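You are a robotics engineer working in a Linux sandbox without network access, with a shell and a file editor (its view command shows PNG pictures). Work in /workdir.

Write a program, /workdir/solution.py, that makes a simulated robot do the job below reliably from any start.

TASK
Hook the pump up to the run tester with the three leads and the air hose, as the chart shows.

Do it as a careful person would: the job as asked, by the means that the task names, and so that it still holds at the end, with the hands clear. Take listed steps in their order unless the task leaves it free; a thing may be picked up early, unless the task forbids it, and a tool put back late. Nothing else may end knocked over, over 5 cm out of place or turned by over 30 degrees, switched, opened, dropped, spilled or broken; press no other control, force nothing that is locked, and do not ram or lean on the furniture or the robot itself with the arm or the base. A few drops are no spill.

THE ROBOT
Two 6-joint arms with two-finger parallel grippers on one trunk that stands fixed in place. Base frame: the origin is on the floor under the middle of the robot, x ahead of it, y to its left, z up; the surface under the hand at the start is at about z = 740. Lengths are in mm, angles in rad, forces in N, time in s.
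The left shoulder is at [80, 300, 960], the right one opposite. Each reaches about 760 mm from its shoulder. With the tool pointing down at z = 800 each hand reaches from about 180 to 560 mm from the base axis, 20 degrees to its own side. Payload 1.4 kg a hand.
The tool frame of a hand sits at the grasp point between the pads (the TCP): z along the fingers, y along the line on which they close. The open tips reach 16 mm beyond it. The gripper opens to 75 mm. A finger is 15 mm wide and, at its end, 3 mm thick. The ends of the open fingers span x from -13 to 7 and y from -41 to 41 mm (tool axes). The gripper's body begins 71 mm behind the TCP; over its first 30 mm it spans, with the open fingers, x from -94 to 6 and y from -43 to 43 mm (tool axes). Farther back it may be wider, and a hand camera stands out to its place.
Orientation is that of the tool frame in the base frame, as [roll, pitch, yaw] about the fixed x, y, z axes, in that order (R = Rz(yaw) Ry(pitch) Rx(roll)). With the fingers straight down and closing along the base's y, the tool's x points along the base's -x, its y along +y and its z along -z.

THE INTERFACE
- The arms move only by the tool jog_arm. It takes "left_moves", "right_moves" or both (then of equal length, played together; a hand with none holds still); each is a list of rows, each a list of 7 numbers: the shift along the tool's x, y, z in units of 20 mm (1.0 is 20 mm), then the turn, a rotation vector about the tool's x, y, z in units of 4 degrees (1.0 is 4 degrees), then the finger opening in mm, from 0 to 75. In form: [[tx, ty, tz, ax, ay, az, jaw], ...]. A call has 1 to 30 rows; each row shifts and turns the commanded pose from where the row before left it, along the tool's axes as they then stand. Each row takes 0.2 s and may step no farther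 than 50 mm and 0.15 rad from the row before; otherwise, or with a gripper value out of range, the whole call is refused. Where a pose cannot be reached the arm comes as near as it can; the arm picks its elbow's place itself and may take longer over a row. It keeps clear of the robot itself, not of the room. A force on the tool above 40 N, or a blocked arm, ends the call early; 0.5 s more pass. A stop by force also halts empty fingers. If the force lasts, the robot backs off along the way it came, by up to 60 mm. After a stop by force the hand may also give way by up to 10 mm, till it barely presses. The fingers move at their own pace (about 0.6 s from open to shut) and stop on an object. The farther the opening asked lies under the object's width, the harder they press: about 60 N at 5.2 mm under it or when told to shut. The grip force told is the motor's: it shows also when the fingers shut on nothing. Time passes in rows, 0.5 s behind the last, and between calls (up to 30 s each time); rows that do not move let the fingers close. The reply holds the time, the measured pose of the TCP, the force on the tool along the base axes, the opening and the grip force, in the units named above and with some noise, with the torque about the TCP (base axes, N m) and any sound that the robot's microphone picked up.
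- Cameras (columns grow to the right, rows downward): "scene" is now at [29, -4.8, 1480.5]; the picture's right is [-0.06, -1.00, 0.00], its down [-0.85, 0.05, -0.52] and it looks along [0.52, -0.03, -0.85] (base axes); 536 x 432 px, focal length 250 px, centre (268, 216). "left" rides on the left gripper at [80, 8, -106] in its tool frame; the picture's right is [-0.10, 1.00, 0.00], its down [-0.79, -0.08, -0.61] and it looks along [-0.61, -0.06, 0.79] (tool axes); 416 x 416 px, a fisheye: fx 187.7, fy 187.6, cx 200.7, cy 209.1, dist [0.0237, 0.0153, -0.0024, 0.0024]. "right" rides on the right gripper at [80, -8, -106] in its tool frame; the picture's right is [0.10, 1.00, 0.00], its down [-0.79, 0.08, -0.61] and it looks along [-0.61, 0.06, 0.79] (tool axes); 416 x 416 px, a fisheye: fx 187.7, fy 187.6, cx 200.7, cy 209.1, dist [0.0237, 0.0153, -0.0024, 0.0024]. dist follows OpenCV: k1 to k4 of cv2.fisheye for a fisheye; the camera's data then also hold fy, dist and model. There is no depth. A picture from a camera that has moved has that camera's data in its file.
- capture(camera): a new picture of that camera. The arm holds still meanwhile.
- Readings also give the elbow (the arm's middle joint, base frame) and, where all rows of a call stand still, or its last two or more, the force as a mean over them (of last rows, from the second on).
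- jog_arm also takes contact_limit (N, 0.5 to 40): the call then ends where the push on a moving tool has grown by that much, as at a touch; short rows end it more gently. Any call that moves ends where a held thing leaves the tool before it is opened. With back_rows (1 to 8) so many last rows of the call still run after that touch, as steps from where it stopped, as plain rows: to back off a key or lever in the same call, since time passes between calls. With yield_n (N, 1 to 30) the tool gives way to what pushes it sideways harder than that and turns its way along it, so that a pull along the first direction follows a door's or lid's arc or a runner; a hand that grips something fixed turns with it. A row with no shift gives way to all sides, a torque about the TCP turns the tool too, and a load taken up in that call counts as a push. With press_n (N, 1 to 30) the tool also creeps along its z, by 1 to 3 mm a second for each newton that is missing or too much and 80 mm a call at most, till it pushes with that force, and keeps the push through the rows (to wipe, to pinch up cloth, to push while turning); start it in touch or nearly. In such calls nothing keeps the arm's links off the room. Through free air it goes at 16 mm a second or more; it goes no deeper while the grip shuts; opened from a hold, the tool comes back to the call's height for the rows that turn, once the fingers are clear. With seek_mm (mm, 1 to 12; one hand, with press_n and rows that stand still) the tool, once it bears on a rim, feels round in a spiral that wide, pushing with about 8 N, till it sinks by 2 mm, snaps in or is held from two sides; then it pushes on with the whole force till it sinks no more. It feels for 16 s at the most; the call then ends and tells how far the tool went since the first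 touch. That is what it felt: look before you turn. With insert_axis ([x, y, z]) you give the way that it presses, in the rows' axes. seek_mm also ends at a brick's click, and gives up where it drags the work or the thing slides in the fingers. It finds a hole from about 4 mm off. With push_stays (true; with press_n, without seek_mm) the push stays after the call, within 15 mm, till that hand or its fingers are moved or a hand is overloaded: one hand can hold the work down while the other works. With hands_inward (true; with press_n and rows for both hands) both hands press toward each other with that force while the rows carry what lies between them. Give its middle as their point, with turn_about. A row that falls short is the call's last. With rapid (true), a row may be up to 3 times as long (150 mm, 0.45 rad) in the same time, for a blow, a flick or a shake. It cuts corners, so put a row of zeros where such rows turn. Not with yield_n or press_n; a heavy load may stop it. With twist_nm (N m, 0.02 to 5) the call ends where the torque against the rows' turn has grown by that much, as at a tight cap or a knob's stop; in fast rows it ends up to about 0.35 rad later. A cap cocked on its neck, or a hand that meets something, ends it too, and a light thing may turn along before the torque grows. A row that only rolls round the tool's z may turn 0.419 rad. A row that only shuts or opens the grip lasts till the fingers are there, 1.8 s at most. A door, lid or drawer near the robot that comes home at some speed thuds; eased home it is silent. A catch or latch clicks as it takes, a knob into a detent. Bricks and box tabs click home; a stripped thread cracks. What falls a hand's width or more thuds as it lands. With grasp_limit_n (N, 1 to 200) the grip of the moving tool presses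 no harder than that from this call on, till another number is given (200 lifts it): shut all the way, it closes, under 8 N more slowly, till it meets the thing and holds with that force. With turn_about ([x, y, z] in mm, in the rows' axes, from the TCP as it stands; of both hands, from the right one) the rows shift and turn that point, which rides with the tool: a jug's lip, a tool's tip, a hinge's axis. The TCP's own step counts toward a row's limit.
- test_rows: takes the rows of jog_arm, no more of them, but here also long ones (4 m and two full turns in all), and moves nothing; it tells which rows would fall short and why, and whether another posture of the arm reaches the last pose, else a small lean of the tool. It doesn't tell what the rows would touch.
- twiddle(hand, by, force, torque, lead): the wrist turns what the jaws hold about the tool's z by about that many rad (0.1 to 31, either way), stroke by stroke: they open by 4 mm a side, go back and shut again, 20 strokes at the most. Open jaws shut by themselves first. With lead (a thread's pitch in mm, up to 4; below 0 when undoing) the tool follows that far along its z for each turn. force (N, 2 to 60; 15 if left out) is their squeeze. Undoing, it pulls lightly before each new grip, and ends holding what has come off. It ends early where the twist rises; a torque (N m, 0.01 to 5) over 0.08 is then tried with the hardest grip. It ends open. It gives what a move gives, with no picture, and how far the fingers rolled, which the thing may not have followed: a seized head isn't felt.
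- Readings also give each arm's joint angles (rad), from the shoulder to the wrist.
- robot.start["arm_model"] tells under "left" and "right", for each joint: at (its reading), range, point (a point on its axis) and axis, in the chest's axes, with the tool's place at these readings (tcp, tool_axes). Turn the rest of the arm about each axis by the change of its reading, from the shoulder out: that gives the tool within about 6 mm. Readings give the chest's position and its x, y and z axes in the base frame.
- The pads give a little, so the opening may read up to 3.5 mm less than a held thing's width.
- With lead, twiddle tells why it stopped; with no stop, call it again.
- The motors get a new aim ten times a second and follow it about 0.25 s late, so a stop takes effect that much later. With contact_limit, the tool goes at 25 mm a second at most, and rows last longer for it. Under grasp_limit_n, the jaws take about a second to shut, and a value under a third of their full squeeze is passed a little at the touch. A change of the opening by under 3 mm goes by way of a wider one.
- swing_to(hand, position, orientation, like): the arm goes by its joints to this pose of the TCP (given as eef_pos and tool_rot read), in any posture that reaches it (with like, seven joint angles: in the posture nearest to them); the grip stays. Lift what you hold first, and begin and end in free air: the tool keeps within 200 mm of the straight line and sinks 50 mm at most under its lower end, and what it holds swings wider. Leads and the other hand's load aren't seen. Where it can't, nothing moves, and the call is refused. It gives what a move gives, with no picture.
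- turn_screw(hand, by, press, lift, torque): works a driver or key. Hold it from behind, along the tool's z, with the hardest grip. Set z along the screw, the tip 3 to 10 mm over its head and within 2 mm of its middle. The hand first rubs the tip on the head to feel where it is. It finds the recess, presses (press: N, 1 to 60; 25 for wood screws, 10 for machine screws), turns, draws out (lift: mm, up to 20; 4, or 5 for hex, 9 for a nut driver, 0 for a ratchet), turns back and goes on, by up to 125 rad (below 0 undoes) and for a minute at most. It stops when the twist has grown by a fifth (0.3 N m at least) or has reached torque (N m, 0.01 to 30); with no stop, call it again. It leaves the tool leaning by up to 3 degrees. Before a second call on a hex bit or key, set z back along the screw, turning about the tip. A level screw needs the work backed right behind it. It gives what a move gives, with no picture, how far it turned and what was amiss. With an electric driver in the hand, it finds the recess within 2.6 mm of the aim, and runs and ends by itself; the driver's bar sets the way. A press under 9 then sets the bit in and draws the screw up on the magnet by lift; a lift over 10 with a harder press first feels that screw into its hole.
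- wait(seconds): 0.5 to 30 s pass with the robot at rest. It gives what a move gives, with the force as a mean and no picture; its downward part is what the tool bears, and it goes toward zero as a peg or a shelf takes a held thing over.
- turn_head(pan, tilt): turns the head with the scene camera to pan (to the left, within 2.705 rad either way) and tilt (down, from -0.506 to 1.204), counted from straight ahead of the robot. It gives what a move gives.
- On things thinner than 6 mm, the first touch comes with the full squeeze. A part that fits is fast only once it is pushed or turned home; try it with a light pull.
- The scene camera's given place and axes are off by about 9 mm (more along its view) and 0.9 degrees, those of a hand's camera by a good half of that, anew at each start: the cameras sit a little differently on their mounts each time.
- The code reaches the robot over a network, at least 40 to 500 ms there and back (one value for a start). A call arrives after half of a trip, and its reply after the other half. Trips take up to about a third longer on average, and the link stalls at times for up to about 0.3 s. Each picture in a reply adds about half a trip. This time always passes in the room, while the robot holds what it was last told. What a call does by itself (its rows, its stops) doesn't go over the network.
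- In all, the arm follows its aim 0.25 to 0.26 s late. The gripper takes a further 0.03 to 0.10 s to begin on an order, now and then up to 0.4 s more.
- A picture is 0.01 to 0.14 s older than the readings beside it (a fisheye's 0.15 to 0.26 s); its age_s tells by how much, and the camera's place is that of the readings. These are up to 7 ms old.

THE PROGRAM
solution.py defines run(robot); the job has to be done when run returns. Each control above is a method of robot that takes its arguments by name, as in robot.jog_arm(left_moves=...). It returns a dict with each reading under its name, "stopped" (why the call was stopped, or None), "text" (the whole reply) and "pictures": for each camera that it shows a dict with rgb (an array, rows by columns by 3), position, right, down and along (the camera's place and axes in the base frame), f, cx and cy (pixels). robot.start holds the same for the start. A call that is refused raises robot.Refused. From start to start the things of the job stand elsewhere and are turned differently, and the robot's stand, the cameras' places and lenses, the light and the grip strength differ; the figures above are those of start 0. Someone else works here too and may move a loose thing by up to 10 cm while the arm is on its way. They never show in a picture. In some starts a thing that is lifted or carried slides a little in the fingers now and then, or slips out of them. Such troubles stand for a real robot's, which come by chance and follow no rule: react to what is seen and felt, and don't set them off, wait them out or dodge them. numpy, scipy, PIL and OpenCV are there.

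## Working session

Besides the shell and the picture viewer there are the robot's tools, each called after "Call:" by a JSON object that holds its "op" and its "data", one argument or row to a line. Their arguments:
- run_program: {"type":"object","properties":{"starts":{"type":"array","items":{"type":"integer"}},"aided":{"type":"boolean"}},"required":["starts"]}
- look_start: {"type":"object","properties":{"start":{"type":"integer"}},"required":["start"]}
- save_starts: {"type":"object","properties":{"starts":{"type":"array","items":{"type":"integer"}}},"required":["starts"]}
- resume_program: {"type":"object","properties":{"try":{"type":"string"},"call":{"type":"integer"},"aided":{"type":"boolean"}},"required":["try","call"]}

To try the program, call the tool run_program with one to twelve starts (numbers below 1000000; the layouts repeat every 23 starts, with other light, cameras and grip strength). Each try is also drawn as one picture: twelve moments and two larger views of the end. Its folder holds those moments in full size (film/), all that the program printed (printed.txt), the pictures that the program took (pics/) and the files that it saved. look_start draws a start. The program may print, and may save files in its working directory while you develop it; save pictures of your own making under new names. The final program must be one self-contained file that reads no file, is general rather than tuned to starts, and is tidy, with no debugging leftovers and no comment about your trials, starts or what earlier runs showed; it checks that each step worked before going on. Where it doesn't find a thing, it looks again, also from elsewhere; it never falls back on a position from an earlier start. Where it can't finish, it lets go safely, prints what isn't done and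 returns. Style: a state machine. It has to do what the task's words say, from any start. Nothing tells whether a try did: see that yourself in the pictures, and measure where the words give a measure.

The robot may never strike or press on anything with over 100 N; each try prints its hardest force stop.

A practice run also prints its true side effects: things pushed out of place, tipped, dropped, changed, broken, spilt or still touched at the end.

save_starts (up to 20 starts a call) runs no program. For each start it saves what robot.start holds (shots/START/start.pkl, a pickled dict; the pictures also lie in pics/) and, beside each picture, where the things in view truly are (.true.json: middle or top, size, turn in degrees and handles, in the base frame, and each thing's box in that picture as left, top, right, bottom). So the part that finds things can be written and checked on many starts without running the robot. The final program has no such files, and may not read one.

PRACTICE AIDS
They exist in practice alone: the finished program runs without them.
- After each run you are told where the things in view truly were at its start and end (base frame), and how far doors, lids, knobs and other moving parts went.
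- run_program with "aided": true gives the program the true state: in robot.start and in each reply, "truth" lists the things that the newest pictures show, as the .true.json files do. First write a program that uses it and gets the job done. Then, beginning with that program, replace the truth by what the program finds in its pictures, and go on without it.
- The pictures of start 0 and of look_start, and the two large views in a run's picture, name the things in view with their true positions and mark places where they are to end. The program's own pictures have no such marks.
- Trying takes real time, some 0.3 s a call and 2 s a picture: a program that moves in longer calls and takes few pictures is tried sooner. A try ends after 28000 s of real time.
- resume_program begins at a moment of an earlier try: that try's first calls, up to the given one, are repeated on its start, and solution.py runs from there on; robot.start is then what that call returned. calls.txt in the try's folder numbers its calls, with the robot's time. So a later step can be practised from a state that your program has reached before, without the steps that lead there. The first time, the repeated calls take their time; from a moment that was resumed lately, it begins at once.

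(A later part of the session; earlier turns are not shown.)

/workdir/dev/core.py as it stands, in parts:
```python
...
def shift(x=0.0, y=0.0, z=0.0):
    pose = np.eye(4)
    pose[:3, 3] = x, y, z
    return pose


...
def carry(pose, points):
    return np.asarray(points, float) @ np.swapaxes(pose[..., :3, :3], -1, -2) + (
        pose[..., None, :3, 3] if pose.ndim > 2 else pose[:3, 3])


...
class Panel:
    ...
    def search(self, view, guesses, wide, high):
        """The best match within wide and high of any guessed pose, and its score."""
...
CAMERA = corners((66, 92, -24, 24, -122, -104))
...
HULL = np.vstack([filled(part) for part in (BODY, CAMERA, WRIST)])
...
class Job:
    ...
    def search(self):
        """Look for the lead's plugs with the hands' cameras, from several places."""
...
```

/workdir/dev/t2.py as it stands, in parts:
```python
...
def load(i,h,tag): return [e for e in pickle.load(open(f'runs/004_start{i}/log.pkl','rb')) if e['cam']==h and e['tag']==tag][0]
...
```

View /workdir/v/b.png

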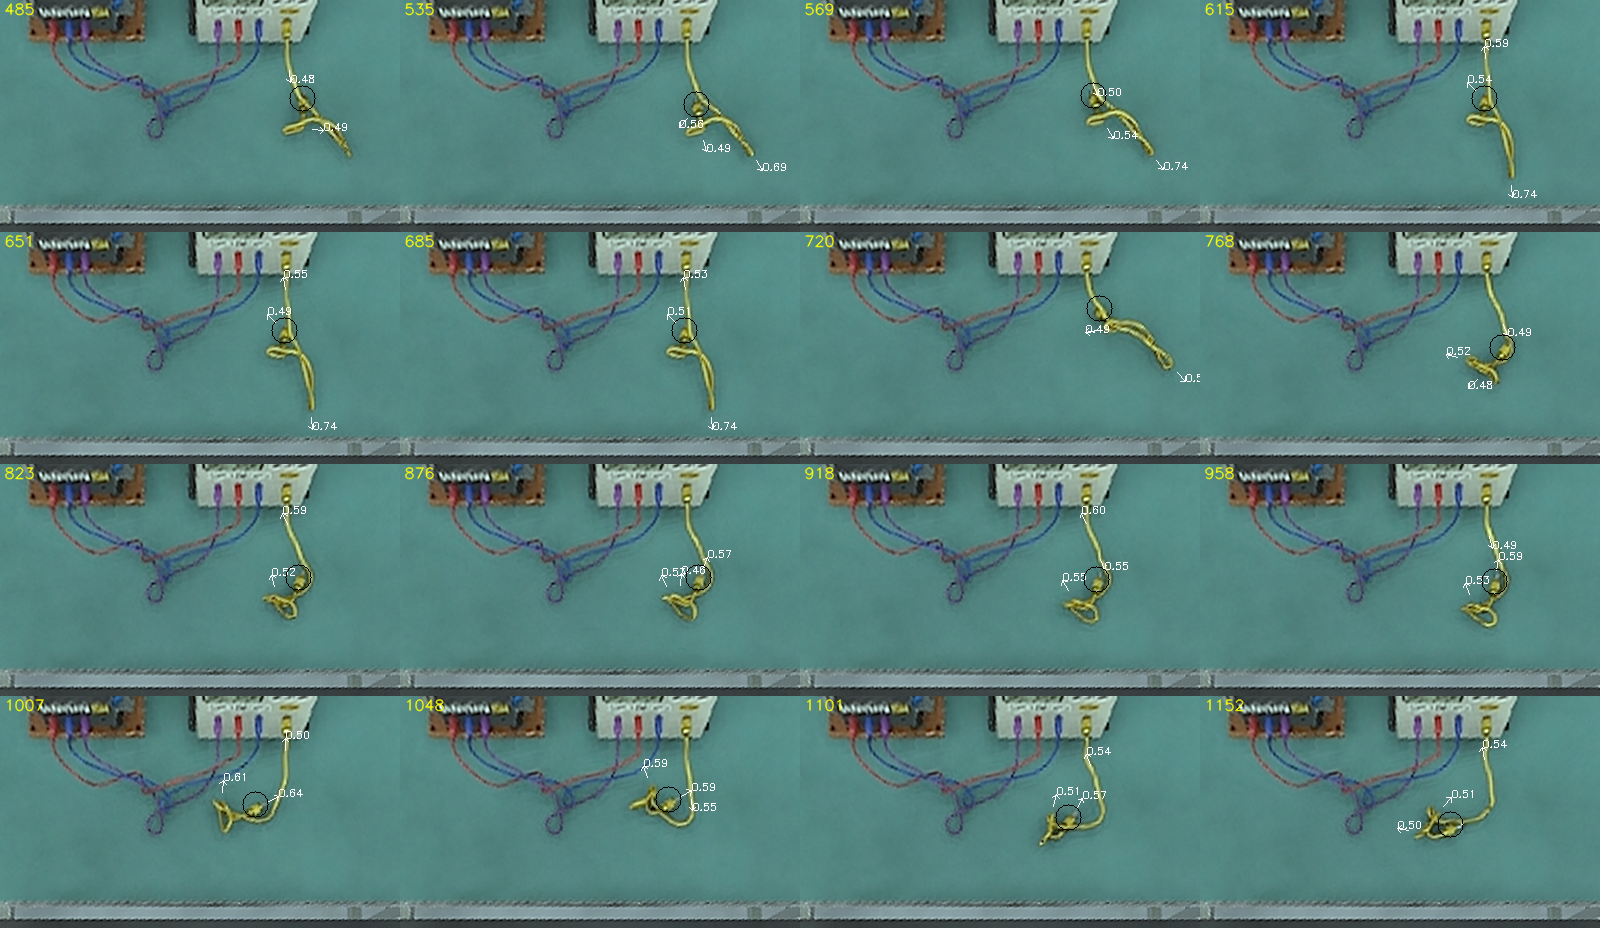

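View /workdir/v/c.png

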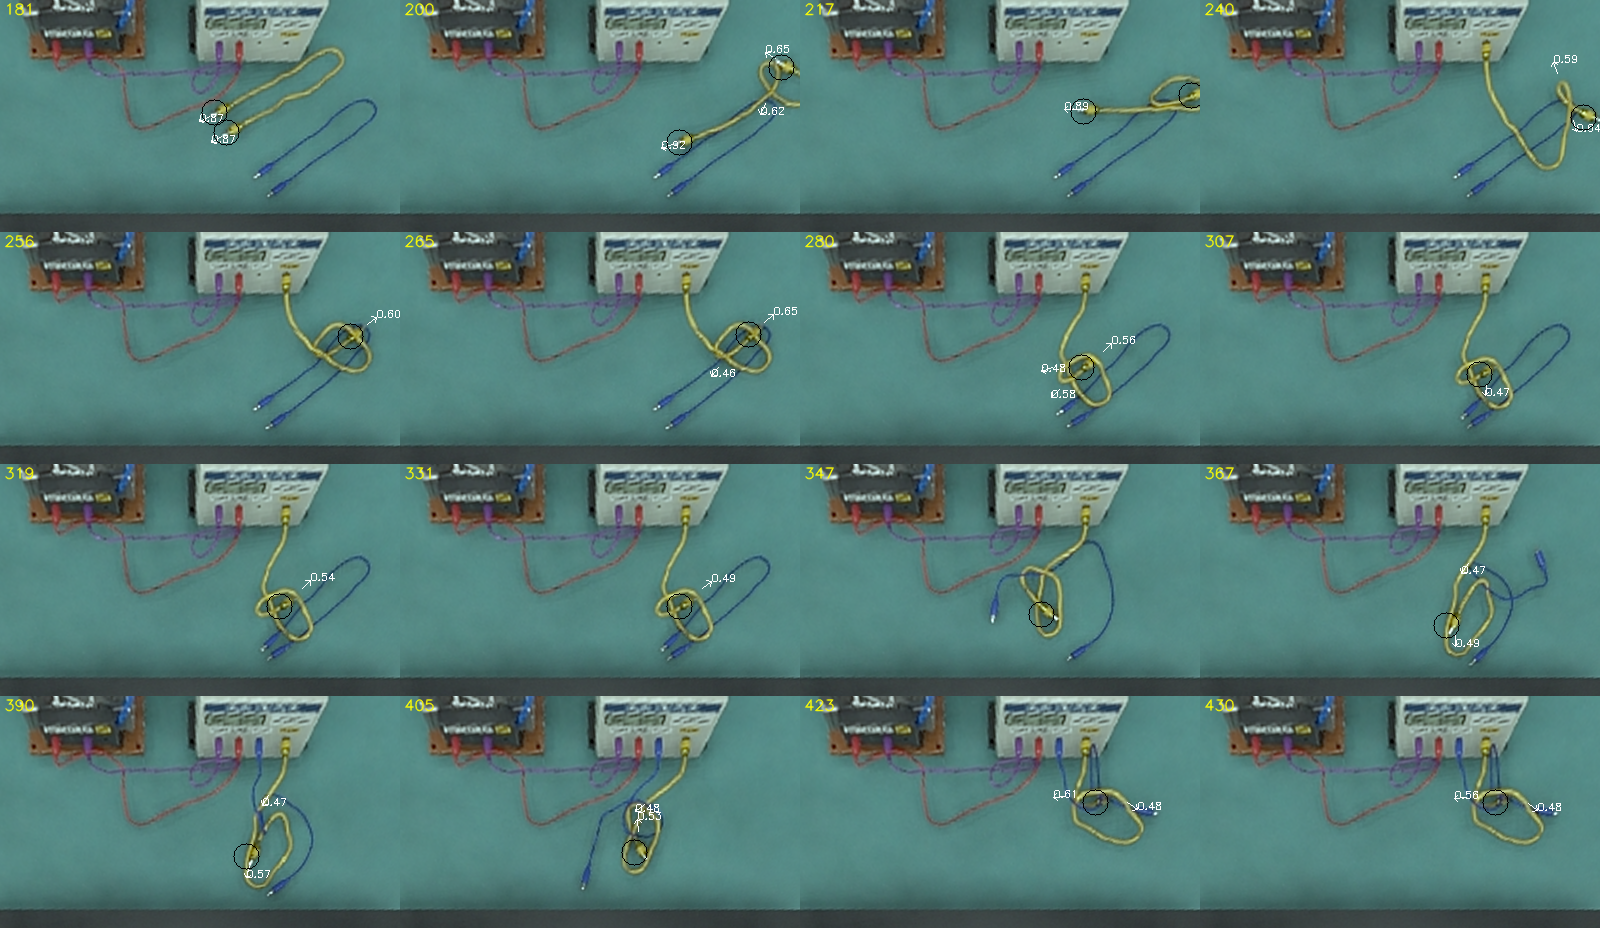

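View /workdir/v/a.png

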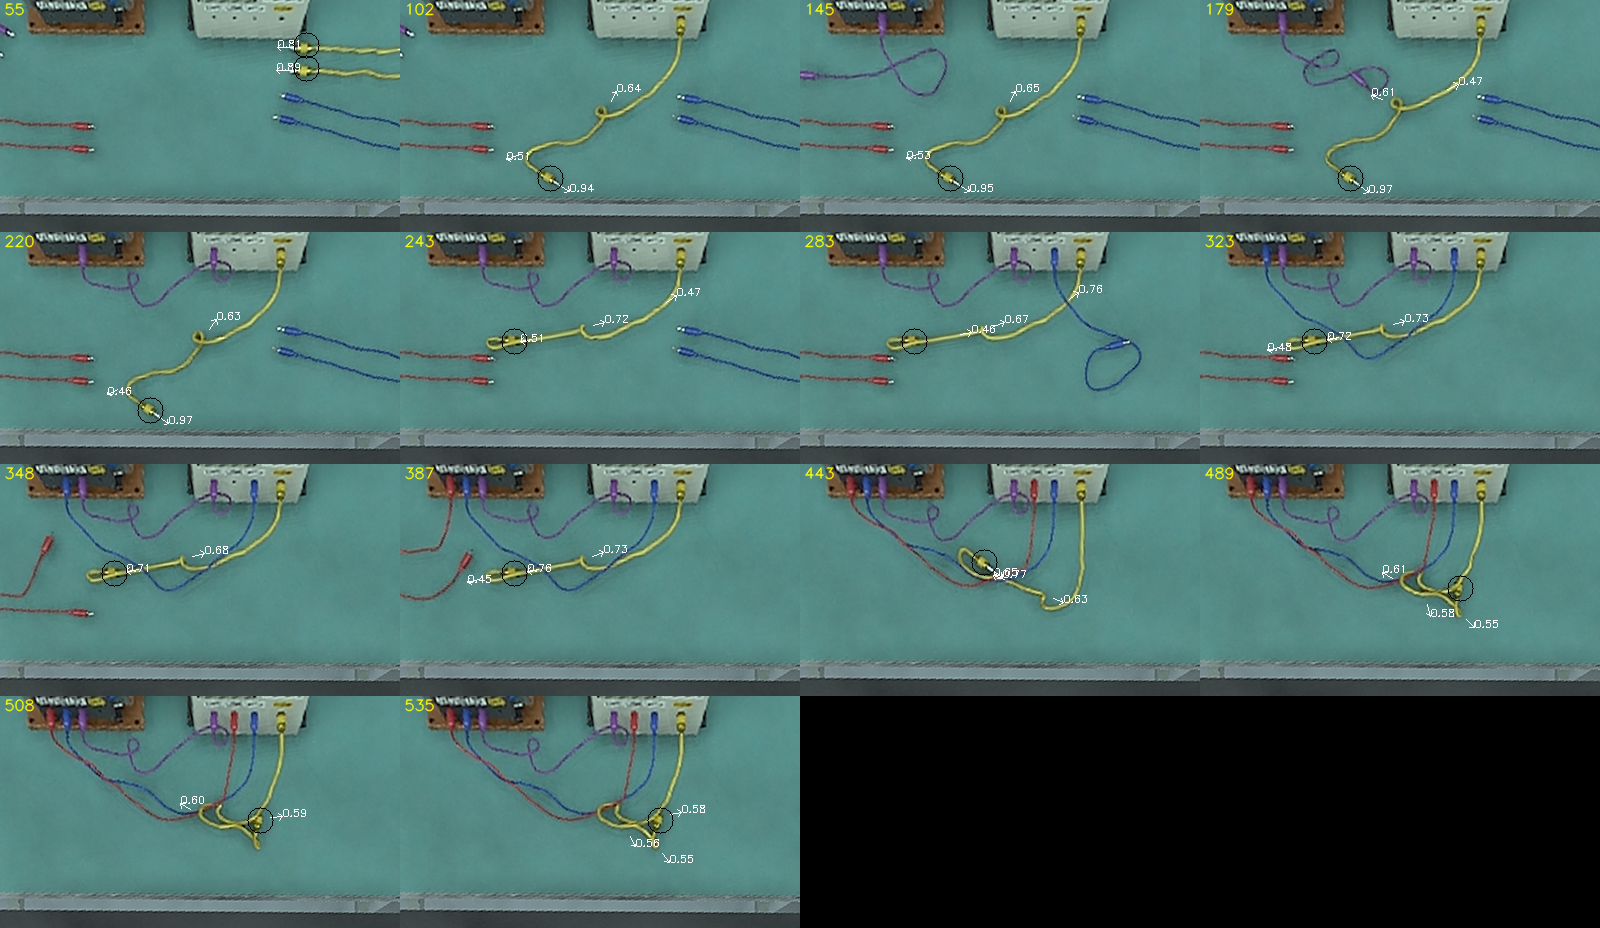

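```bash
cd /workdir && cat > dev/t87.py <<'E'
import re,glob,sys,numpy as np,collections,pickle
def rounds(d):
    txt=open(d+'/out.txt').read(); out=[]; plugged=collections.defaultdict(list)
    for blk in txt.split('== survey')[1:]:
        k=re.search(r'== (?:inspect|search) #(\d+) t=\d+ real=\d+ (\w+)',blk)
        if not k: continue
        r=dict(run=d.split('/')[-1],n=int(k[1]),lead=k[2],plugged=list(plugged[k[2]]),kind=None,ok='== release' in blk,blk=blk,done=sum(len(v)==2 for v in plugged.values()))
        p=re.search(r'  plan (\w+) (\w+) cost (\S+) plug \[(\S+) (\S+) \S+ \| (\S+).*? lean (\S+) .*-> (.*)',blk)
        if p:
            r.update(kind=p[1],arm=p[2],cost=float(p[3]),plug=np.array(p.groups()[3:6],float),lean=p[7])
            t=re.match(r'\[(\S+) (\S+) \S+ \| (\S+)',p[8])
            if t: r['target']=np.array(t.groups(),float)
        r['trouble']=re.findall(r'\n([a-z_]+: .*)',blk)
        if r['ok']:
            s=re.findall(r'socket \[(\S+) (\S+)',blk)
            if s: plugged[k[2]].append(np.array(s[-1],float))
        out.append(r)
    return out
if __name__=='__main__':
  rows=[]
  for a in sys.argv[2:]:
    for d in sorted(glob.glob(f'/workdir/runs/{a}*')):
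        R=[r for r in rounds(d) if r['lead']==sys.argv[1]]
        for i,r in enumerate(R[:-1]):
            if r['kind']=='move' and not r['trouble']:
                nx=R[i+1]; left=next((k for k,q in enumerate(R[i+1:]) if q['ok']),99)
                v=r['target'][:2]-r['plugged'][0] if r['plugged'] else np.zeros(2)
                rows.append((np.linalg.norm(v),f"{r['run'][:3]}/{r['run'][9:]:>3} v {v.round().astype(int)} from {r['plug'].astype(int)} to {r['target'].astype(int)} -> {nx['kind']} {nx.get('cost')} {nx['plug'].astype(int) if nx['kind'] in ('plug','move') else ''} left {left} done {r['done']}"))
  for r in sorted(rows): print(re.sub(r'\[ +','[',re.sub(' +',' ',r[1])))
E
python3 dev/t87.py air 027 029 031 033
```

```text
027/ 5 v [0 0] from [488 -115 37] to [394 -105 60] -> plug -5.0 [502 -233 9] left 0 done 3
027/ 8 v [0 0] from [344 -99 119] to [422 35 -30] -> plug -4.0 [380 -179 -91] left 0 done 2
027/ 9 v [0 0] from [466 -112 55] to [450 -210 60] -> plug -5.0 [453 -207 45] left 0 done 0
027/ 22 v [0 0] from [512 -167 100] to [422 -140 60] -> plug -8.0 [405 -153 84] left 0 done 0
029/ 31 v [0 0] from [324 -200 108] to [394 -210 60] -> plug 0.0 [386 -211 96] left 0 done 2
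029/ 31 v [0 0] from [345 -100 119] to [478 -385 30] -> move 41.0 [324 -200 108] left 1 done 2
029/ 33 v [0 0] from [308 395 131] to [394 455 60] -> plug -2.0 [386 444 102] left 0 done 3
029/ 35 v [0 0] from [488 -126 117] to [478 -350 30] -> plug -5.0 [474 -222 76] left 0 done 0
029/ 42 v [0 0] from [507 -158 56] to [478 -420 30] -> plug -8.0 [447 -435 -65] left 0 done 0
029/ 43 v [0 0] from [359 -74 113] to [422 70 30] -> plug -6.0 [408 -56 31] left 0 done 1
031/ 72 v [0 0] from [502 -226 54] to [478 -385 30] -> plug -8.0 [449 -189 67] left 0 done 0
031/ 75 v [0 0] from [333 -81 106] to [478 -350 30] -> plug 15.0 [344 -97 97] left 0 done 2
031/ 81 v [0 0] from [488 -124 117] to [450 -350 30] -> plug -5.0 [479 -235 77] left 0 done 0
031/ 91 v [0 0] from [517 -168 100] to [422 0 60] -> plug -8.0 [487 -171 27] left 0 done 0
033/ 97 v [0 0] from [368 -9 52] to [394 -70 30] -> plug -7.0 [382 -77 28] left 0 done 3
033/100 v [0 0] from [322 -200 109] to [394 -210 60] -> plug -7.0 [384 -210 88] left 0 done 2
033/100 v [0 0] from [343 -98 120] to [478 -385 30] -> move 53.0 [322 -200 109] left 1 done 2
033/104 v [0 0] from [489 -124 117] to [478 -350 30] -> plug -5.0 [478 -226 75] left 0 done 0
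033/111 v [0 0] from [462 -141 -22] to [450 -245 -30] -> plug -8.0 [446 -246 -33] left 0 done 0
033/112 v [0 0] from [362 -75 114] to [422 70 30] -> plug -6.0 [414 -57 31] left 0 done 1
033/114 v [0 0] from [512 -167 100] to [422 -140 30] -> plug -8.0 [417 -134 45] left 0 done 0
029/ 31 v [-81 26] from [398 -437 -107] to [394 -175 -60] -> plug 3.0 [351 -133 83] left 0 done 2
029/ 28 v [-86 22] from [381 -11 110] to [450 -105 -30] -> pull 95.0 left 2 done 3
027/ 5 v [-88 19] from [404 -24 74] to [450 -105 -30] -> plug 98.0 [501 -87 19] left 99 done 3
033/108 v [-92 -1] from [343 -93 55] to [394 -140 -60] -> plug -6.0 [437 -119 -19] left 3 done 1
033/104 v [-96 -5] from [408 -225 -16] to [422 -140 -30] -> pull 184.0 left 99 done 3
029/ 35 v [-94 31] from [361 -99 51] to [422 -105 -30] -> move 40.0 [426 -97 34] left 8 done 3
033/104 v [-96 30] from [380 -194 -38] to [422 -105 -30] -> plug -1.0 [417 -103 -39] left 99 done 3
033/104 v [-96 30] from [455 -167 29] to [422 -105 -30] -> move 51.0 [386 -80 -33] left 99 done 3
033/104 v [-96 30] from [350 -95 -65] to [422 -105 -60] -> move 72.0 [431 -95 -61] left 99 done 3
033/100 v [-81 60] from [398 -259 -39] to [394 -140 -60] -> move 66.0 [396 -110 -1] left 1 done 3
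027/ 5 v [-88 -51] from [410 -212 -37] to [450 -175 -30] -> plug 40.0 [436 -165 -31] left 99 done 3
031/ 81 v [-96 -39] from [412 -102 -25] to [422 -175 -30] -> pull 92.0 left 99 done 3
033/104 v [-96 -40] from [252 32 107] to [422 -175 -30] -> pull 118.0 left 99 done 3
031/ 79 v [-100 40] from [362 -42 94] to [422 -140 -60] -> plug -5.0 [452 -107 15] left 1 done 2
029/ 38 v [-90 69] from [304 -22 90] to [422 -70 -30] -> plug -6.0 [439 -67 -13] left 0 done 2
033/100 v [-81 -80] from [396 -110 -1] to [394 -280 -60] -> plug 65.0 [397 -271 -37] left 0 done 3
033/100 v [-81 -80] from [345 49 19] to [394 -280 -60] -> pull 140.0 left 4 done 3
027/ 16 v [-90 -72] from [384 -118 45] to [394 -210 -60] -> pull 94.0 left 2 done 1
027/ 16 v [-90 -72] from [339 -92 57] to [394 -210 -30] -> move 56.0 [384 -118 45] left 3 done 1
031/ 80 v [-111 34] from [432 -223 -57] to [422 -105 -60] -> plug -6.0 [439 -95 -46] left 0 done 2
029/ 35 v [-94 -74] from [388 -241 -27] to [422 -210 -60] -> plug -7.0 [417 -207 -45] left 0 done 3
027/ 15 v [-62 104] from [347 -19 95] to [450 -35 0] -> plug -3.0 [456 -18 45] left 3 done 0
033/104 v [-124 -5] from [381 -1 -88] to [394 -140 -60] -> move 115.0 [398 -123 -55] left 99 done 3
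031/ 81 v [-124 31] from [343 -74 -87] to [394 -105 -60] -> plug -7.0 [370 -66 -74] left 99 done 3
031/ 81 v [-124 -39] from [317 -105 -87] to [394 -175 -60] -> plug -7.0 [410 -53 -5] left 99 done 3
031/ 80 v [-83 -106] from [398 -38 92] to [450 -245 -60] -> move 72.0 [432 -223 -57] left 1 done 2
031/ 84 v [-92 102] from [346 -20 96] to [422 -35 -30] -> plug -7.0 [436 -26 16] left 0 done 2
033/108 v [-92 104] from [436 -119 -18] to [394 -35 -60] -> plug -1.0 [408 -19 -58] left 1 done 1
027/ 16 v [-90 -107] from [390 -43 79] to [394 -245 -60] -> move 56.0 [339 -92 57] left 4 done 1
033/108 v [-92 -106] from [391 -41 78] to [394 -245 -60] -> move 52.0 [343 -93 55] left 4 done 1
031/ 88 v [-134 -49] from [402 -356 159] to [394 -280 -60] -> pull 203.0 left 99 done 0
029/ 35 v [-94 -109] from [426 -97 34] to [422 -245 -60] -> pull 97.0 left 7 done 3
027/ 5 v [-144 -16] from [329 -226 176] to [394 -140 -60] -> plug -6.0 [369 -155 -81] left 99 done 3
027/ 5 v [-144 -16] from [299 5 38] to [394 -140 -30] -> move 32.0 [378 -133 -19] left 99 done 3
033/104 v [-124 -75] from [365 -53 -71] to [394 -210 -60] -> None None left 99 done 3
033/104 v [-124 -75] from [386 -80 -33] to [394 -210 -60] -> move 224.0 [380 -194 -38] left 99 done 3
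033/104 v [-96 -110] from [431 -95 -61] to [422 -245 -60] -> pull 96.0 left 99 done 3
033/112 v [-99 111] from [410 68 54] to [394 -70 -30] -> plug -5.0 [394 -66 -1] left 0 done 1
031/ 82 v [-76 -130] from [477 -154 -57] to [450 -210 -60] -> plug 37.0 [463 -196 -48] left 1 done 0
029/ 36 v [-76 -130] from [474 -156 -58] to [450 -210 -60] -> plug 37.0 [456 -193 -55] left 1 done 0
033/106 v [-80 -130] from [416 9 89] to [450 -210 -60] -> plug -8.0 [444 -207 -85] left 1 done 2
029/ 28 v [-142 56] from [345 -96 84] to [394 -70 -30] -> plug -7.0 [402 -58 20] left 0 done 3
027/ 5 v [-144 54] from [418 -36 84] to [394 -70 0] -> move 90.0 [404 -24 74] left 99 done 3
033/105 v [-133 -94] from [405 91 -126] to [394 -175 -60] -> move 166.0 [316 -61 -150] left 6 done 3
029/ 35 v [-122 -109] from [397 -185 -52] to [394 -245 -60] -> plug -7.0 [395 -246 -23] left 2 done 3
033/107 v [-90 139] from [345 -21 94] to [422 0 -30] -> plug -6.0 [430 10 16] left 0 done 2
033/104 v [-124 -110] from [398 -123 -55] to [394 -245 -60] -> pull 138.0 left 99 done 3
027/ 5 v [-116 -121] from [387 -272 -52] to [422 -245 -60] -> plug 40.0 [415 -218 -40] left 99 done 3
027/ 5 v [-116 -121] from [433 -159 -27] to [422 -245 -60] -> plug 85.0 [416 -218 -42] left 99 done 3
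027/ 5 v [-144 -86] from [378 -133 -19] to [394 -210 -30] -> plug -4.0 [389 -207 -30] left 99 done 3
031/ 76 v [-136 99] from [287 229 112] to [394 280 60] -> plug -5.0 [396 283 68] left 0 done 3
031/ 88 v [-50 161] from [513 -126 32] to [478 -70 -30] -> plug -4.0 [489 -77 -2] left 99 done 0
027/ 21 v [-132 128] from [416 -16 79] to [394 35 0] -> plug -8.0 [392 36 42] left 0 done 1
029/ 30 v [-80 174] from [456 -30 52] to [450 35 0] -> plug -7.0 [454 49 40] left 0 done 0
033/102 v [-131 146] from [318 -44 95] to [394 -35 0] -> plug 2.0 [403 -27 41] left 0 done 2
029/ 25 v [-82 -179] from [388 -111 99] to [450 -420 30] -> plug 1.0 [448 -417 28] left 0 done 3
029/ 42 v [-77 197] from [267 -197 124] to [450 -35 -30] -> plug -4.0 [450 -22 -26] left 0 done 0
027/ 5 v [-144 -156] from [386 -203 -30] to [394 -280 -60] -> plug -6.0 [397 -288 -49] left 99 done 3
027/ 5 v [-144 -156] from [411 -215 -39] to [394 -280 -60] -> pull 97.0 left 99 done 3
029/ 35 v [-66 206] from [477 -324 11] to [450 70 0] -> pull 111.0 left 13 done 1
033/103 v [-56 210] from [400 -39 91] to [478 70 0] -> plug -6.0 [476 81 39] left 0 done 2
033/100 v [3 -220] from [356 -421 -118] to [478 -420 0] -> move 233.0 [394 -357 -53] left 25 done 2
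027/ 10 v [-130 181] from [361 -99 120] to [394 0 -30] -> plug -5.0 [407 3 23] left 3 done 2
033/104 v [-180 135] from [418 32 68] to [338 0 -60] -> None None left 99 done 1
031/ 88 v [-50 231] from [481 -64 23] to [478 0 30] -> pull 202.0 left 99 done 0
027/ 14 v [-136 -200] from [525 -175 13] to [394 -280 -60] -> pull 98.0 left 1 done 1
033/104 v [-68 240] from [465 -330 15] to [450 105 30] -> pull 113.0 left 99 done 1
033/ 97 v [-132 -265] from [328 -41 -84] to [394 -70 0] -> plug -1.0 [399 -75 -49] left 0 done 3
031/ 91 v [-162 263] from [401 -47 83] to [394 35 0] -> plug 2.0 [400 41 81] left 0 done 0
033/105 v [-105 291] from [253 151 -125] to [422 210 -30] -> None None left 10 done 1
027/ 15 v [-90 314] from [454 -20 50] to [422 175 60] -> plug 9.0 [422 174 66] left 0 done 0
029/ 33 v [-69 -349] from [404 -159 -76] to [450 -210 0] -> plug -6.0 [435 -219 -61] left 0 done 3
```

```bash
cd /workdir/dev && cat > t88.py <<'E'
from t87 import *
rows=[]
for a in sys.argv[1:]:
  for d in sorted(glob.glob(f'/workdir/runs/{a}*')):
    A=rounds(d)
    for lead in ('air','red','blue','purple'):
        R=[r for r in A if r['lead']==lead]
        for i,r in enumerate(R[:-1]):
            if r['kind']=='move' and r['plugged'] and not any(t.startswith('pick') for t in r['trouble']):
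                v=r['target'][:2]-r['plugged'][0]; w=lambda a:(a+180)%360-180
                m=r['target'][:2]-r['plug'][:2]
                rows.append((lead=='air',np.linalg.norm(v),abs(w(r['target'][2]-r['plug'][2])),abs(w(np.degrees(np.arctan2(m[1],m[0]))-r['plug'][2])),abs(w(np.degrees(np.arctan2(v[1],v[0]+150))-r['target'][2])),R[i+1]['ok'],bool(r['trouble']),next((k for k,q in enumerate(R[i+1:]) if q['ok']),99)))
X=np.array(rows,float)
for h in (1,0):
    S=X[X[:,0]==h]; print('hose' if h else 'lead')
    for k,nm,b in ((1,'dist',[0,120,150,200,260,320,500]),(2,'turn',[0,45,90,120,150,181]),(3,'dir vs pin',[0,45,90,135,181]),(4,'head vs away',[0,30,60,90,120,181])):
        print(' ',nm,*[f"| <{hi}: n{m.sum()} ok{S[m,5].mean():.2f} tr{S[m,6].mean():.2f} l{np.minimum(S[m,7],6).mean():.1f}" for lo,hi in zip(b,b[1:]) for m in [(S[:,k]>=lo)&(S[:,k]<hi)] if m.any()])
E
python3 t88.py 024 027 029 031 033
```

```text
hose
  dist | <120: n23 ok0.26 tr0.04 l3.3 | <150: n19 ok0.16 tr0.00 l4.2 | <200: n21 ok0.38 tr0.00 l2.8 | <260: n12 ok0.17 tr0.00 l3.9 | <320: n3 ok0.67 tr0.00 l2.0 | <500: n4 ok0.50 tr0.50 l1.8
  turn | <45: n32 ok0.12 tr0.06 l4.5 | <90: n22 ok0.55 tr0.05 l2.0 | <120: n11 ok0.27 tr0.00 l3.0 | <150: n11 ok0.27 tr0.00 l3.2 | <181: n6 ok0.17 tr0.00 l2.8
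  dir vs pin | <45: n15 ok0.40 tr0.07 l2.7 | <90: n30 ok0.30 tr0.03 l3.8 | <135: n21 ok0.19 tr0.00 l3.7 | <181: n16 ok0.25 tr0.06 l2.8
  head vs away | <30: n34 ok0.12 tr0.00 l4.1 | <60: n16 ok0.06 tr0.12 l4.7 | <90: n14 ok0.64 tr0.00 l1.8 | <120: n15 ok0.60 tr0.00 l1.5 | <181: n3 ok0.00 tr0.33 l4.3
lead
  dist | <120: n26 ok0.38 tr0.04 l2.0 | <150: n61 ok0.56 tr0.05 l1.5 | <200: n62 ok0.48 tr0.03 l1.7 | <260: n19 ok0.58 tr0.11 l1.0 | <320: n10 ok0.60 tr0.00 l1.2 | <500: n6 ok0.83 tr0.00 l0.2
  turn | <45: n46 ok0.50 tr0.11 l1.7 | <90: n53 ok0.72 tr0.00 l0.7 | <120: n30 ok0.57 tr0.00 l1.3 | <150: n20 ok0.40 tr0.00 l1.8 | <181: n35 ok0.29 tr0.09 l2.5
  dir vs pin | <45: n46 ok0.70 tr0.00 l1.0 | <90: n38 ok0.50 tr0.08 l2.0 | <135: n42 ok0.52 tr0.02 l1.6 | <181: n58 ok0.40 tr0.07 l1.5
  head vs away | <30: n63 ok0.46 tr0.03 l1.8 | <60: n26 ok0.58 tr0.04 l1.0 | <90: n37 ok0.57 tr0.03 l1.1 | <120: n32 ok0.59 tr0.03 l1.6 | <181: n26 ok0.46 tr0.12 l2.0
```

```bash
cd /workdir/dev && cat > t89.py <<'E'
from harness import *
from core import *
import glob,re
ok=[];bad=[]
for a in sys.argv[1:]:
  for d in sorted(glob.glob(f'/workdir/runs/{a}*')):
    st,log=pickle.load(open(d+'/calls.pkl','rb'))
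    for n,(k,kw,r) in enumerate(log):
        if k!='jog_arm': continue
        arm='left' if 'left_moves' in kw else 'right'
        P=shift(*r[arm+'_eef_pos']); P[:3,:3]=Rotation.from_euler('xyz',r[arm+'_tool_rot']).as_matrix()
        cam=carry(P,CAMERA); H=carry(P,HULL); c=cam[cam[:,0].argmin()]; h=H[H[:,0].argmin()]
        m=re.search(r"would meet the robot's body; short by (\S+)",r['text'])
        if m: bad.append((d[-12:],n+1,arm,c,h,m[1]))
        elif h[0]<200 and abs(h[1])<450: ok.append(np.r_[c,h])
last=None
for b in bad:
    if last is None or np.abs(b[3]-last).max()>6: print(*b)
    last=b[3]
ok=np.array(ok); o=ok[(ok[:,2]<900)]; o=o[np.argsort(o[:,0])]; _,i=np.unique((o[:,:3]/[8,30,15]).round(),axis=0,return_index=True); print(o[np.sort(i)][:30].round())
E
python3 t89.py 027 029 031 032 033
```

```text
/027_start22 496 left [182.5  59.1 848.1] [179.5  37.1 942.6] 10.0
s/027_start9 340 right [147.7  -3.6 858.8] [147.7  -3.6 858.8] 3.0
/029_start33 520 right [193.2  38.9 879.5] [158.5 196.6 842.3] 15.0
/031_start81 158 left [167.9  85.3 860.3] [152.2 130.9 944.6] 10.0
/031_start81 189 left [175.1  61.5 831. ] [175.1  61.5 831. ] 7.0
/031_start88 651 right [ 330.3 -247.   905.2] [ 200.2 -152.6  882.3] 10.0
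/031_start91 461 right [ 178.8 -105.8  863. ] [ 178.8 -105.8  863. ] 7.0
/032_start81 288 right [325.    6.5 859.6] [165.1  33.6 825.8] 3.0
033_start100 310 right [ 286.6 -233.3  927.4] [ 154.2 -140.4  912.8] 7.0
033_start100 323 right [ 285.1 -237.   906. ] [ 157.3 -137.6  893.8] 3.0
033_start100 338 right [ 170.4 -142.4  830.6] [ 163.6 -164.2  925. ] 8.0
033_start100 396 right [ 178.5 -228.1  829.9] [ 178.5 -228.1  829.9] 7.0
033_start104 425 left [169.3 -34.5 862.5] [169.3 -34.5 862.5] 4.0
033_start104 429 left [170.5 -35.8 847.3] [170.5 -35.8 847.3] 4.0
033_start104 436 left [170.2 -34.9 861. ] [170.2 -34.9 861. ] 4.0
033_start104 439 left [169.6 -35.5 851.5] [169.6 -35.5 851.5] 4.0
033_start104 448 left [170.7 -37.1 860.9] [170.7 -37.1 860.9] 4.0
033_start104 607 left [ 305.8 -235.9  934.9] [ 160.4 -256.1  865.6] 3.0
033_start104 623 left [ 297.  -235.9  961.4] [ 152.1 -253.8  890.3] 13.0
033_start104 625 left [ 304.2 -235.5  937.7] [ 158.3 -253.3  868.5] 3.0
033_start104 641 left [ 298.1 -238.6  962.7] [ 153.1 -257.6  892. ] 13.0
033_start104 643 left [ 304.3 -235.3  937.8] [ 158.8 -255.5  868.5] 4.0
033_start104 659 left [ 300.3 -238.   957.1] [ 154.9 -255.5  886.8] 12.0
033_start104 660 left [ 305.3 -234.7  936.9] [ 159.7 -252.6  867.3] 4.0
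033_start104 676 left [ 300.  -237.   957.5] [ 155.  -255.8  886.9] 10.0
033_start104 677 left [ 303.9 -235.4  939. ] [ 158.3 -252.7  869.1] 4.0
033_start111 107 right [169.8 142.3 859.4] [166.  123.6 954.6] 13.0
033_start111 492 right [ 226.8 -183.6  858. ] [ 204.6 -211.7  948.2] 8.0
[[ 135. -177.  895.  135. -177.  895.]
 [ 148.   -3.  859.  148.   -3.  859.]
 [ 149.   -4.  874.  149.   -4.  874.]
 [ 155.  -51.  900.  155.  -51.  900.]
 [ 159. -173.  899.  159. -173.  899.]
 [ 160.  -95.  884.  160.  -95.  884.]
 [ 160.  -95.  865.  160.  -95.  865.]
 [ 160. -195.  866.  160. -195.  866.]
 [ 160. -196.  887.  160. -196.  887.]
 [ 163.  -21.  871.  163.  -21.  871.]
 [ 163.   70.  886.  163.   70.  886.]
 [ 163.   60.  866.  163.   60.  866.]
 [ 165.   70.  841.  165.   70.  841.]
 [ 165.   62.  899.  165.   62.  899.]
 [ 166.  273.  829.  161.  260.  925.]
 [ 166.  274.  878.  162.  260.  974.]
 [ 167. -151.  861.  167. -151.  861.]
 [ 168. -152.  878.  168. -152.  878.]
 [ 168. -318.  873.  168. -318.  873.]
 [ 169.  273.  837.  163.  259.  933.]
 [ 169.  -35.  874.  169.  -35.  874.]
 [ 169.  143.  857.  166.  125.  953.]
 [ 170.  173.  881.  170.  173.  881.]
 [ 171. -142.  846.  164. -164.  941.]
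 [ 171.   66.  874.  171.   66.  874.]
 [ 171. -142.  831.  164. -164.  925.]
 [ 171.  272.  853.  165.  257.  949.]
 [ 171. -111.  869.  171. -111.  869.]
 [ 171.  172.  837.  171.  172.  837.]
 [ 172.   52.  895.  172.   52.  895.]]
```

```bash
cd /workdir; md5sum solution.py dev/solution_v6.py; wc -l src/*.py; ls runs | tail -15
```

```text
69ef12b59207f78b2328c15583d1d829  solution.py
69ef12b59207f78b2328c15583d1d829  dev/solution_v6.py
   16 src/a_head.py
  180 src/b_geom.py
   83 src/c_panel.py
  236 src/d_plugs.py
  296 src/e_arm.py
  169 src/f_plan.py
  520 src/g_job.py
   72 src/y_faces.py
    4 src/z_run.py
 1576 total
032_start81
032_start82
032_start88
033_start100
033_start102
033_start103
033_start104
033_start105
033_start106
033_start107
033_start108
033_start111
033_start112
033_start114
033_start97
```

```bash
cd /workdir; cat src/f_plan.py
```

```text
# ----------------------------------------------------------------- planning

LEAN = 49  # the hand's body then clears the panel, and its camera the table
TETHER = 350
RUN_UP = shift(-110, 0, 28)
ROBOT = np.eye(4), [(-150, 145, -430, 430, 795, 872), (-20, 130, 235, 365, 870, 1010), (-20, 130, -365, -235, 870, 1010)]
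PLACES = np.array([shift(x, y, TABLE) for x in range(282, 480, 28) for y in range(-420, 480, 35)])
HEADINGS = np.array([turn(z=angle) for angle in range(-90, 91, 30)])
SPOTS = (PLACES[:, None] @ HEADINGS[1:-1]).reshape(-1, 4, 4)


@dataclass
class Plan:
    """A grasp and what follows it: 'plug' it into the panel, 'move' it to the target, or 'pull' its cable there."""
    kind: str
    cost: float
    arm: Arm
    handle: np.ndarray
    width: float
    grasp: np.ndarray
    opening: float
    panel: Panel = None
    target: np.ndarray = None


def cheapest(plans):
    return min((plan for plan in plans if np.isfinite(plan.cost)), key=lambda plan: plan.cost, default=None)


def grasp_for(width, opening, lean, roll=0, flip=0):
    """The tool in a lying plug's frame: fingertips on the table, beside the middle of its body."""
    axes = turn(z=flip) @ hand(lean, roll)
    up = (turn(z=flip) @ turn(x=roll))[:3, 2]
    low = carry(axes, np.vstack(fingers(opening)))[:, 2].min()
    return shift(*([-12 - 16 * axes[0, 2], 0, 0] - up * (width / 2 + low) / up[2])) @ axes


def span_of(grasp, width):
    """From where to where along a lying handle the fingers are low enough to pinch a cable that crosses it."""
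    edges = carry(grasp, EDGES)
    low = edges[edges[:, 2] < 15 - width / 2, 0]
    return low.min(), low.max()


def strain(arm, poses, opening, solids, margin=5, heights=(0, 45)):
    """The cost of going down to each pose: high near joint stops and solids, infinite beyond."""
    cost = np.zeros(len(poses))
    for height in heights:
        able = np.flatnonzero(np.isfinite(cost))
        if len(able):
            angles, room = arm.solve(shift(z=height) @ poses[able])
            gaps = np.full(len(able), -1.0)
            gaps[room > 0.05] = arm.clearance(angles[room > 0.05], opening, solids)
            cost[able] += np.where(gaps < margin, np.inf,
                                   60 * np.maximum(0, 0.25 - room) + 2.5 * np.maximum(0, 14 - gaps))
    return cost


class Planner:
    """Chooses how to take up a plug, and where to lay one that cannot go to its socket as it lies."""

    def __init__(self, arms, leads, solids):
        grasp = grasp_for(13, 24, LEAN)
        self.arms, self.failures = arms, []
        self.reach, self.ease = {}, {}
        for arm in arms:
            for lead in leads:
                for panel in lead.labels:
                    pose = lead.socket(panel) @ grasp
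                    able = (arm.solve([shift(20, 0, 20) @ pose])[1][0] > 0.3
                            and np.isfinite(strain(arm, pose[None], 20, solids)[0]))
                    self.reach[arm, lead, panel] = 0.03 * abs(pose[1, 3] - 300 * arm.side) if able else np.inf
            poses = shift(z=6.5) @ PLACES[:, None] @ HEADINGS @ grasp
            costs = strain(arm, poses.reshape(-1, 4, 4), 24, solids, 25).reshape(len(PLACES), -1)
            swung = np.minimum(costs, 35)
            self.ease[arm] = (costs[:, 1:-1] + swung[:, :-2] + swung[:, 2:]).ravel()
        self.scene = self.solids = None

    def penalty(self, handle, kind=None):
        """A cost for each grasp, of one kind or of any, that was made here and put no plug home."""
        return 45 * sum(kind in (failed, None) and distance(handle, place) < 40 for failed, place in self.failures)

    def tension(self, lead, targets, overhang=0):
        """How far each target is beyond the easy reach of a lead that is plugged in at its other end."""
        return sum(np.maximum(0, apart(targets, lead.socket(panel)) + overhang - TETHER) for panel in lead.plugged)

    def spots(self, lead, plug):
        """For each spot, how poor a place it is to lay this plug."""
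        outline = carry(SPOTS, [[x, 0, 0] for x in (8, -12, -30)])
        others, anything = (self.scene.at(self.scene.space(but), outline).min(1) for but in (lead, None))
        ease = np.min([self.ease[arm] + self.reach[arm, lead, panel] for arm in self.arms for panel in lead.wanting], 0)
        return (2 * np.maximum(0, 36 - others) + 0.5 * np.maximum(0, 36 - anything) + np.where(others < 8, np.inf, 0)
                + 0.04 * apart(SPOTS, plug) + 1.5 * self.tension(lead, SPOTS)
                + np.where(np.isfinite(ease), ease, 150 + 0.2 * np.abs(SPOTS[:, 1, 3])))

    def choose(self, lead, plug, arms, ground):
        """The cheapest plan for a plug with any of these arms, or None."""
        plans = []
        for least, options in ((-10, self.plugging), (25, self.moving), (85, self.pulling)):
            if all(plan.cost > least for plan in plans):
                plans += options(lead, plug, arms, ground, least)
        return cheapest(plans)

    def plugging(self, lead, plug, arms, ground, base):
        width = 2 * lead.radius
        for arm, play in product(arms, (7, 11, 15)):
            panel = min(lead.wanting, key=lambda panel: self.reach[arm, lead, panel])
            grasp = grasp_for(width, width + play, LEAN)
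            cost = (base + self.reach[arm, lead, panel] + strain(arm, (plug @ grasp)[None], width + play, self.solids)[0]
                    + 260 * ground.crowding(plug, width, width + play, span_of(grasp, width))
                    + 0.7 * (15 - play) + self.penalty(plug, 'plug'))
            yield Plan('plug', cost, arm, plug, width, grasp, width + play, panel)

    def moving(self, lead, plug, arms, ground, base):
        width = 2 * lead.radius
        targets = shift(z=lead.radius) @ SPOTS
        costs = (base + self.spots(lead, plug) + 100 * (apart(SPOTS, plug) < 20) + self.penalty(plug, 'move')
                 + 0.05 * np.abs(rotvec(inv(plug) @ targets)[:, 2]))
        for arm in arms:
            ways = [(cost + 0.7 * (14 - play), grasp, width + play) for play in (8, 14)
                    for cost, grasp in self.grasps(arm, plug, width, width + play, (0, 18, -18), ground)]
            for cost, grasp, opening in sorted(ways, key=lambda way: way[0])[:8]:
                total, target = self.landing(arm, grasp, targets, costs, RUN_UP)
                yield Plan('move', cost + total, arm, plug, width, grasp, opening, target=target)

    def pulling(self, lead, plug, arms, ground, base):
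        """Plans that pinch the cable behind a plug and draw the plug out by it."""
        width, opening, trail, handles = lead.thickness, lead.thickness + 16, ground.trail(lead, plug), []
        for handle in ground.strands(lead):
            middle = handle @ shift(-12)
            if apart(middle, plug) > 52 and all(apart(middle, lead.socket(panel)) > 90 for panel in lead.plugged):
                stray = np.clip(apart(trail, middle).min() - 6, 0, 12)
                cost = base + 0.1 * apart(middle, plug) + 9 * stray + self.penalty(handle, 'pull')
                handles.append((cost + 100 * ground.crowding(handle, width, opening, (-20, -4)), cost, handle))
        space = self.scene.space(lead)
        for _, cost, handle in sorted(handles, key=lambda entry: entry[0])[:12]:
            length, gaps = apart(handle, plug), apart(PLACES, plug) + 1
            trailing = PLACES[:, :3, 3] + (plug - PLACES)[:, :3, 3] * (length / gaps)[:, None]
            room = self.scene.at(space, np.stack([trailing, PLACES[:, :3, 3]], 1))
            targets = np.tile(handle, (len(PLACES), 1, 1))
            targets[:, :2, 3] = PLACES[:, :2, 3]
            costs = (cost + 0.5 * np.abs(gaps - length - 110) + np.maximum(0, [55, 20] - room).sum(1)
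                     + 0.5 * np.maximum(0, np.abs(trailing[:, 0] - 375) - 60) + 1.5 * self.tension(lead, targets, length))
            for arm in arms:
                for taking, grasp in self.grasps(arm, handle, width, opening, (0,), ground)[:1]:
                    total, target = self.landing(arm, grasp, targets, costs)
                    yield Plan('pull', taking + total, arm, handle, width, grasp, opening, target=target)

    def grasps(self, arm, handle, width, opening, rolls, ground):
        """The ways for an arm to take a handle, as (cost, grasp), the best first."""
        ways = list(product((0, 25, -20, LEAN), rolls, (0, 180)))
        grasps = np.array([grasp_for(width, opening, *way) for way in ways])
        costs = strain(arm, handle @ grasps, opening, self.solids)
        costs += [2 * abs(roll) + abs(lean) / 20 + 190 * ground.crowding(handle, width, opening, span_of(grasp, width))
                  for (lean, roll, _), grasp in zip(ways, grasps)]
        return [(costs[way], grasps[way]) for way in np.argsort(costs) if np.isfinite(costs[way])]

    def landing(self, arm, grasp, targets, costs, approach=None):
        """The best of the targets for what an arm holds, as (cost, target)."""
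        near = np.linalg.norm(targets[:, :2, 3] - arm.chain.point[0, :2], axis=1) < 620
        best = np.argsort(np.where(near, costs, np.inf))[:20 if approach is None else 90]
        costs, targets = costs[best], targets[best]
        costs += strain(arm, targets @ grasp, 22, self.solids, 15)
        if approach is not None:
            costs += strain(arm, targets @ approach @ grasp, 22, self.solids, 20, (0,))
            costs += 0.5 * np.maximum(0, 270 - (targets @ approach)[:, 0, 3])
        return costs.min(), targets[costs.argmin()]
```

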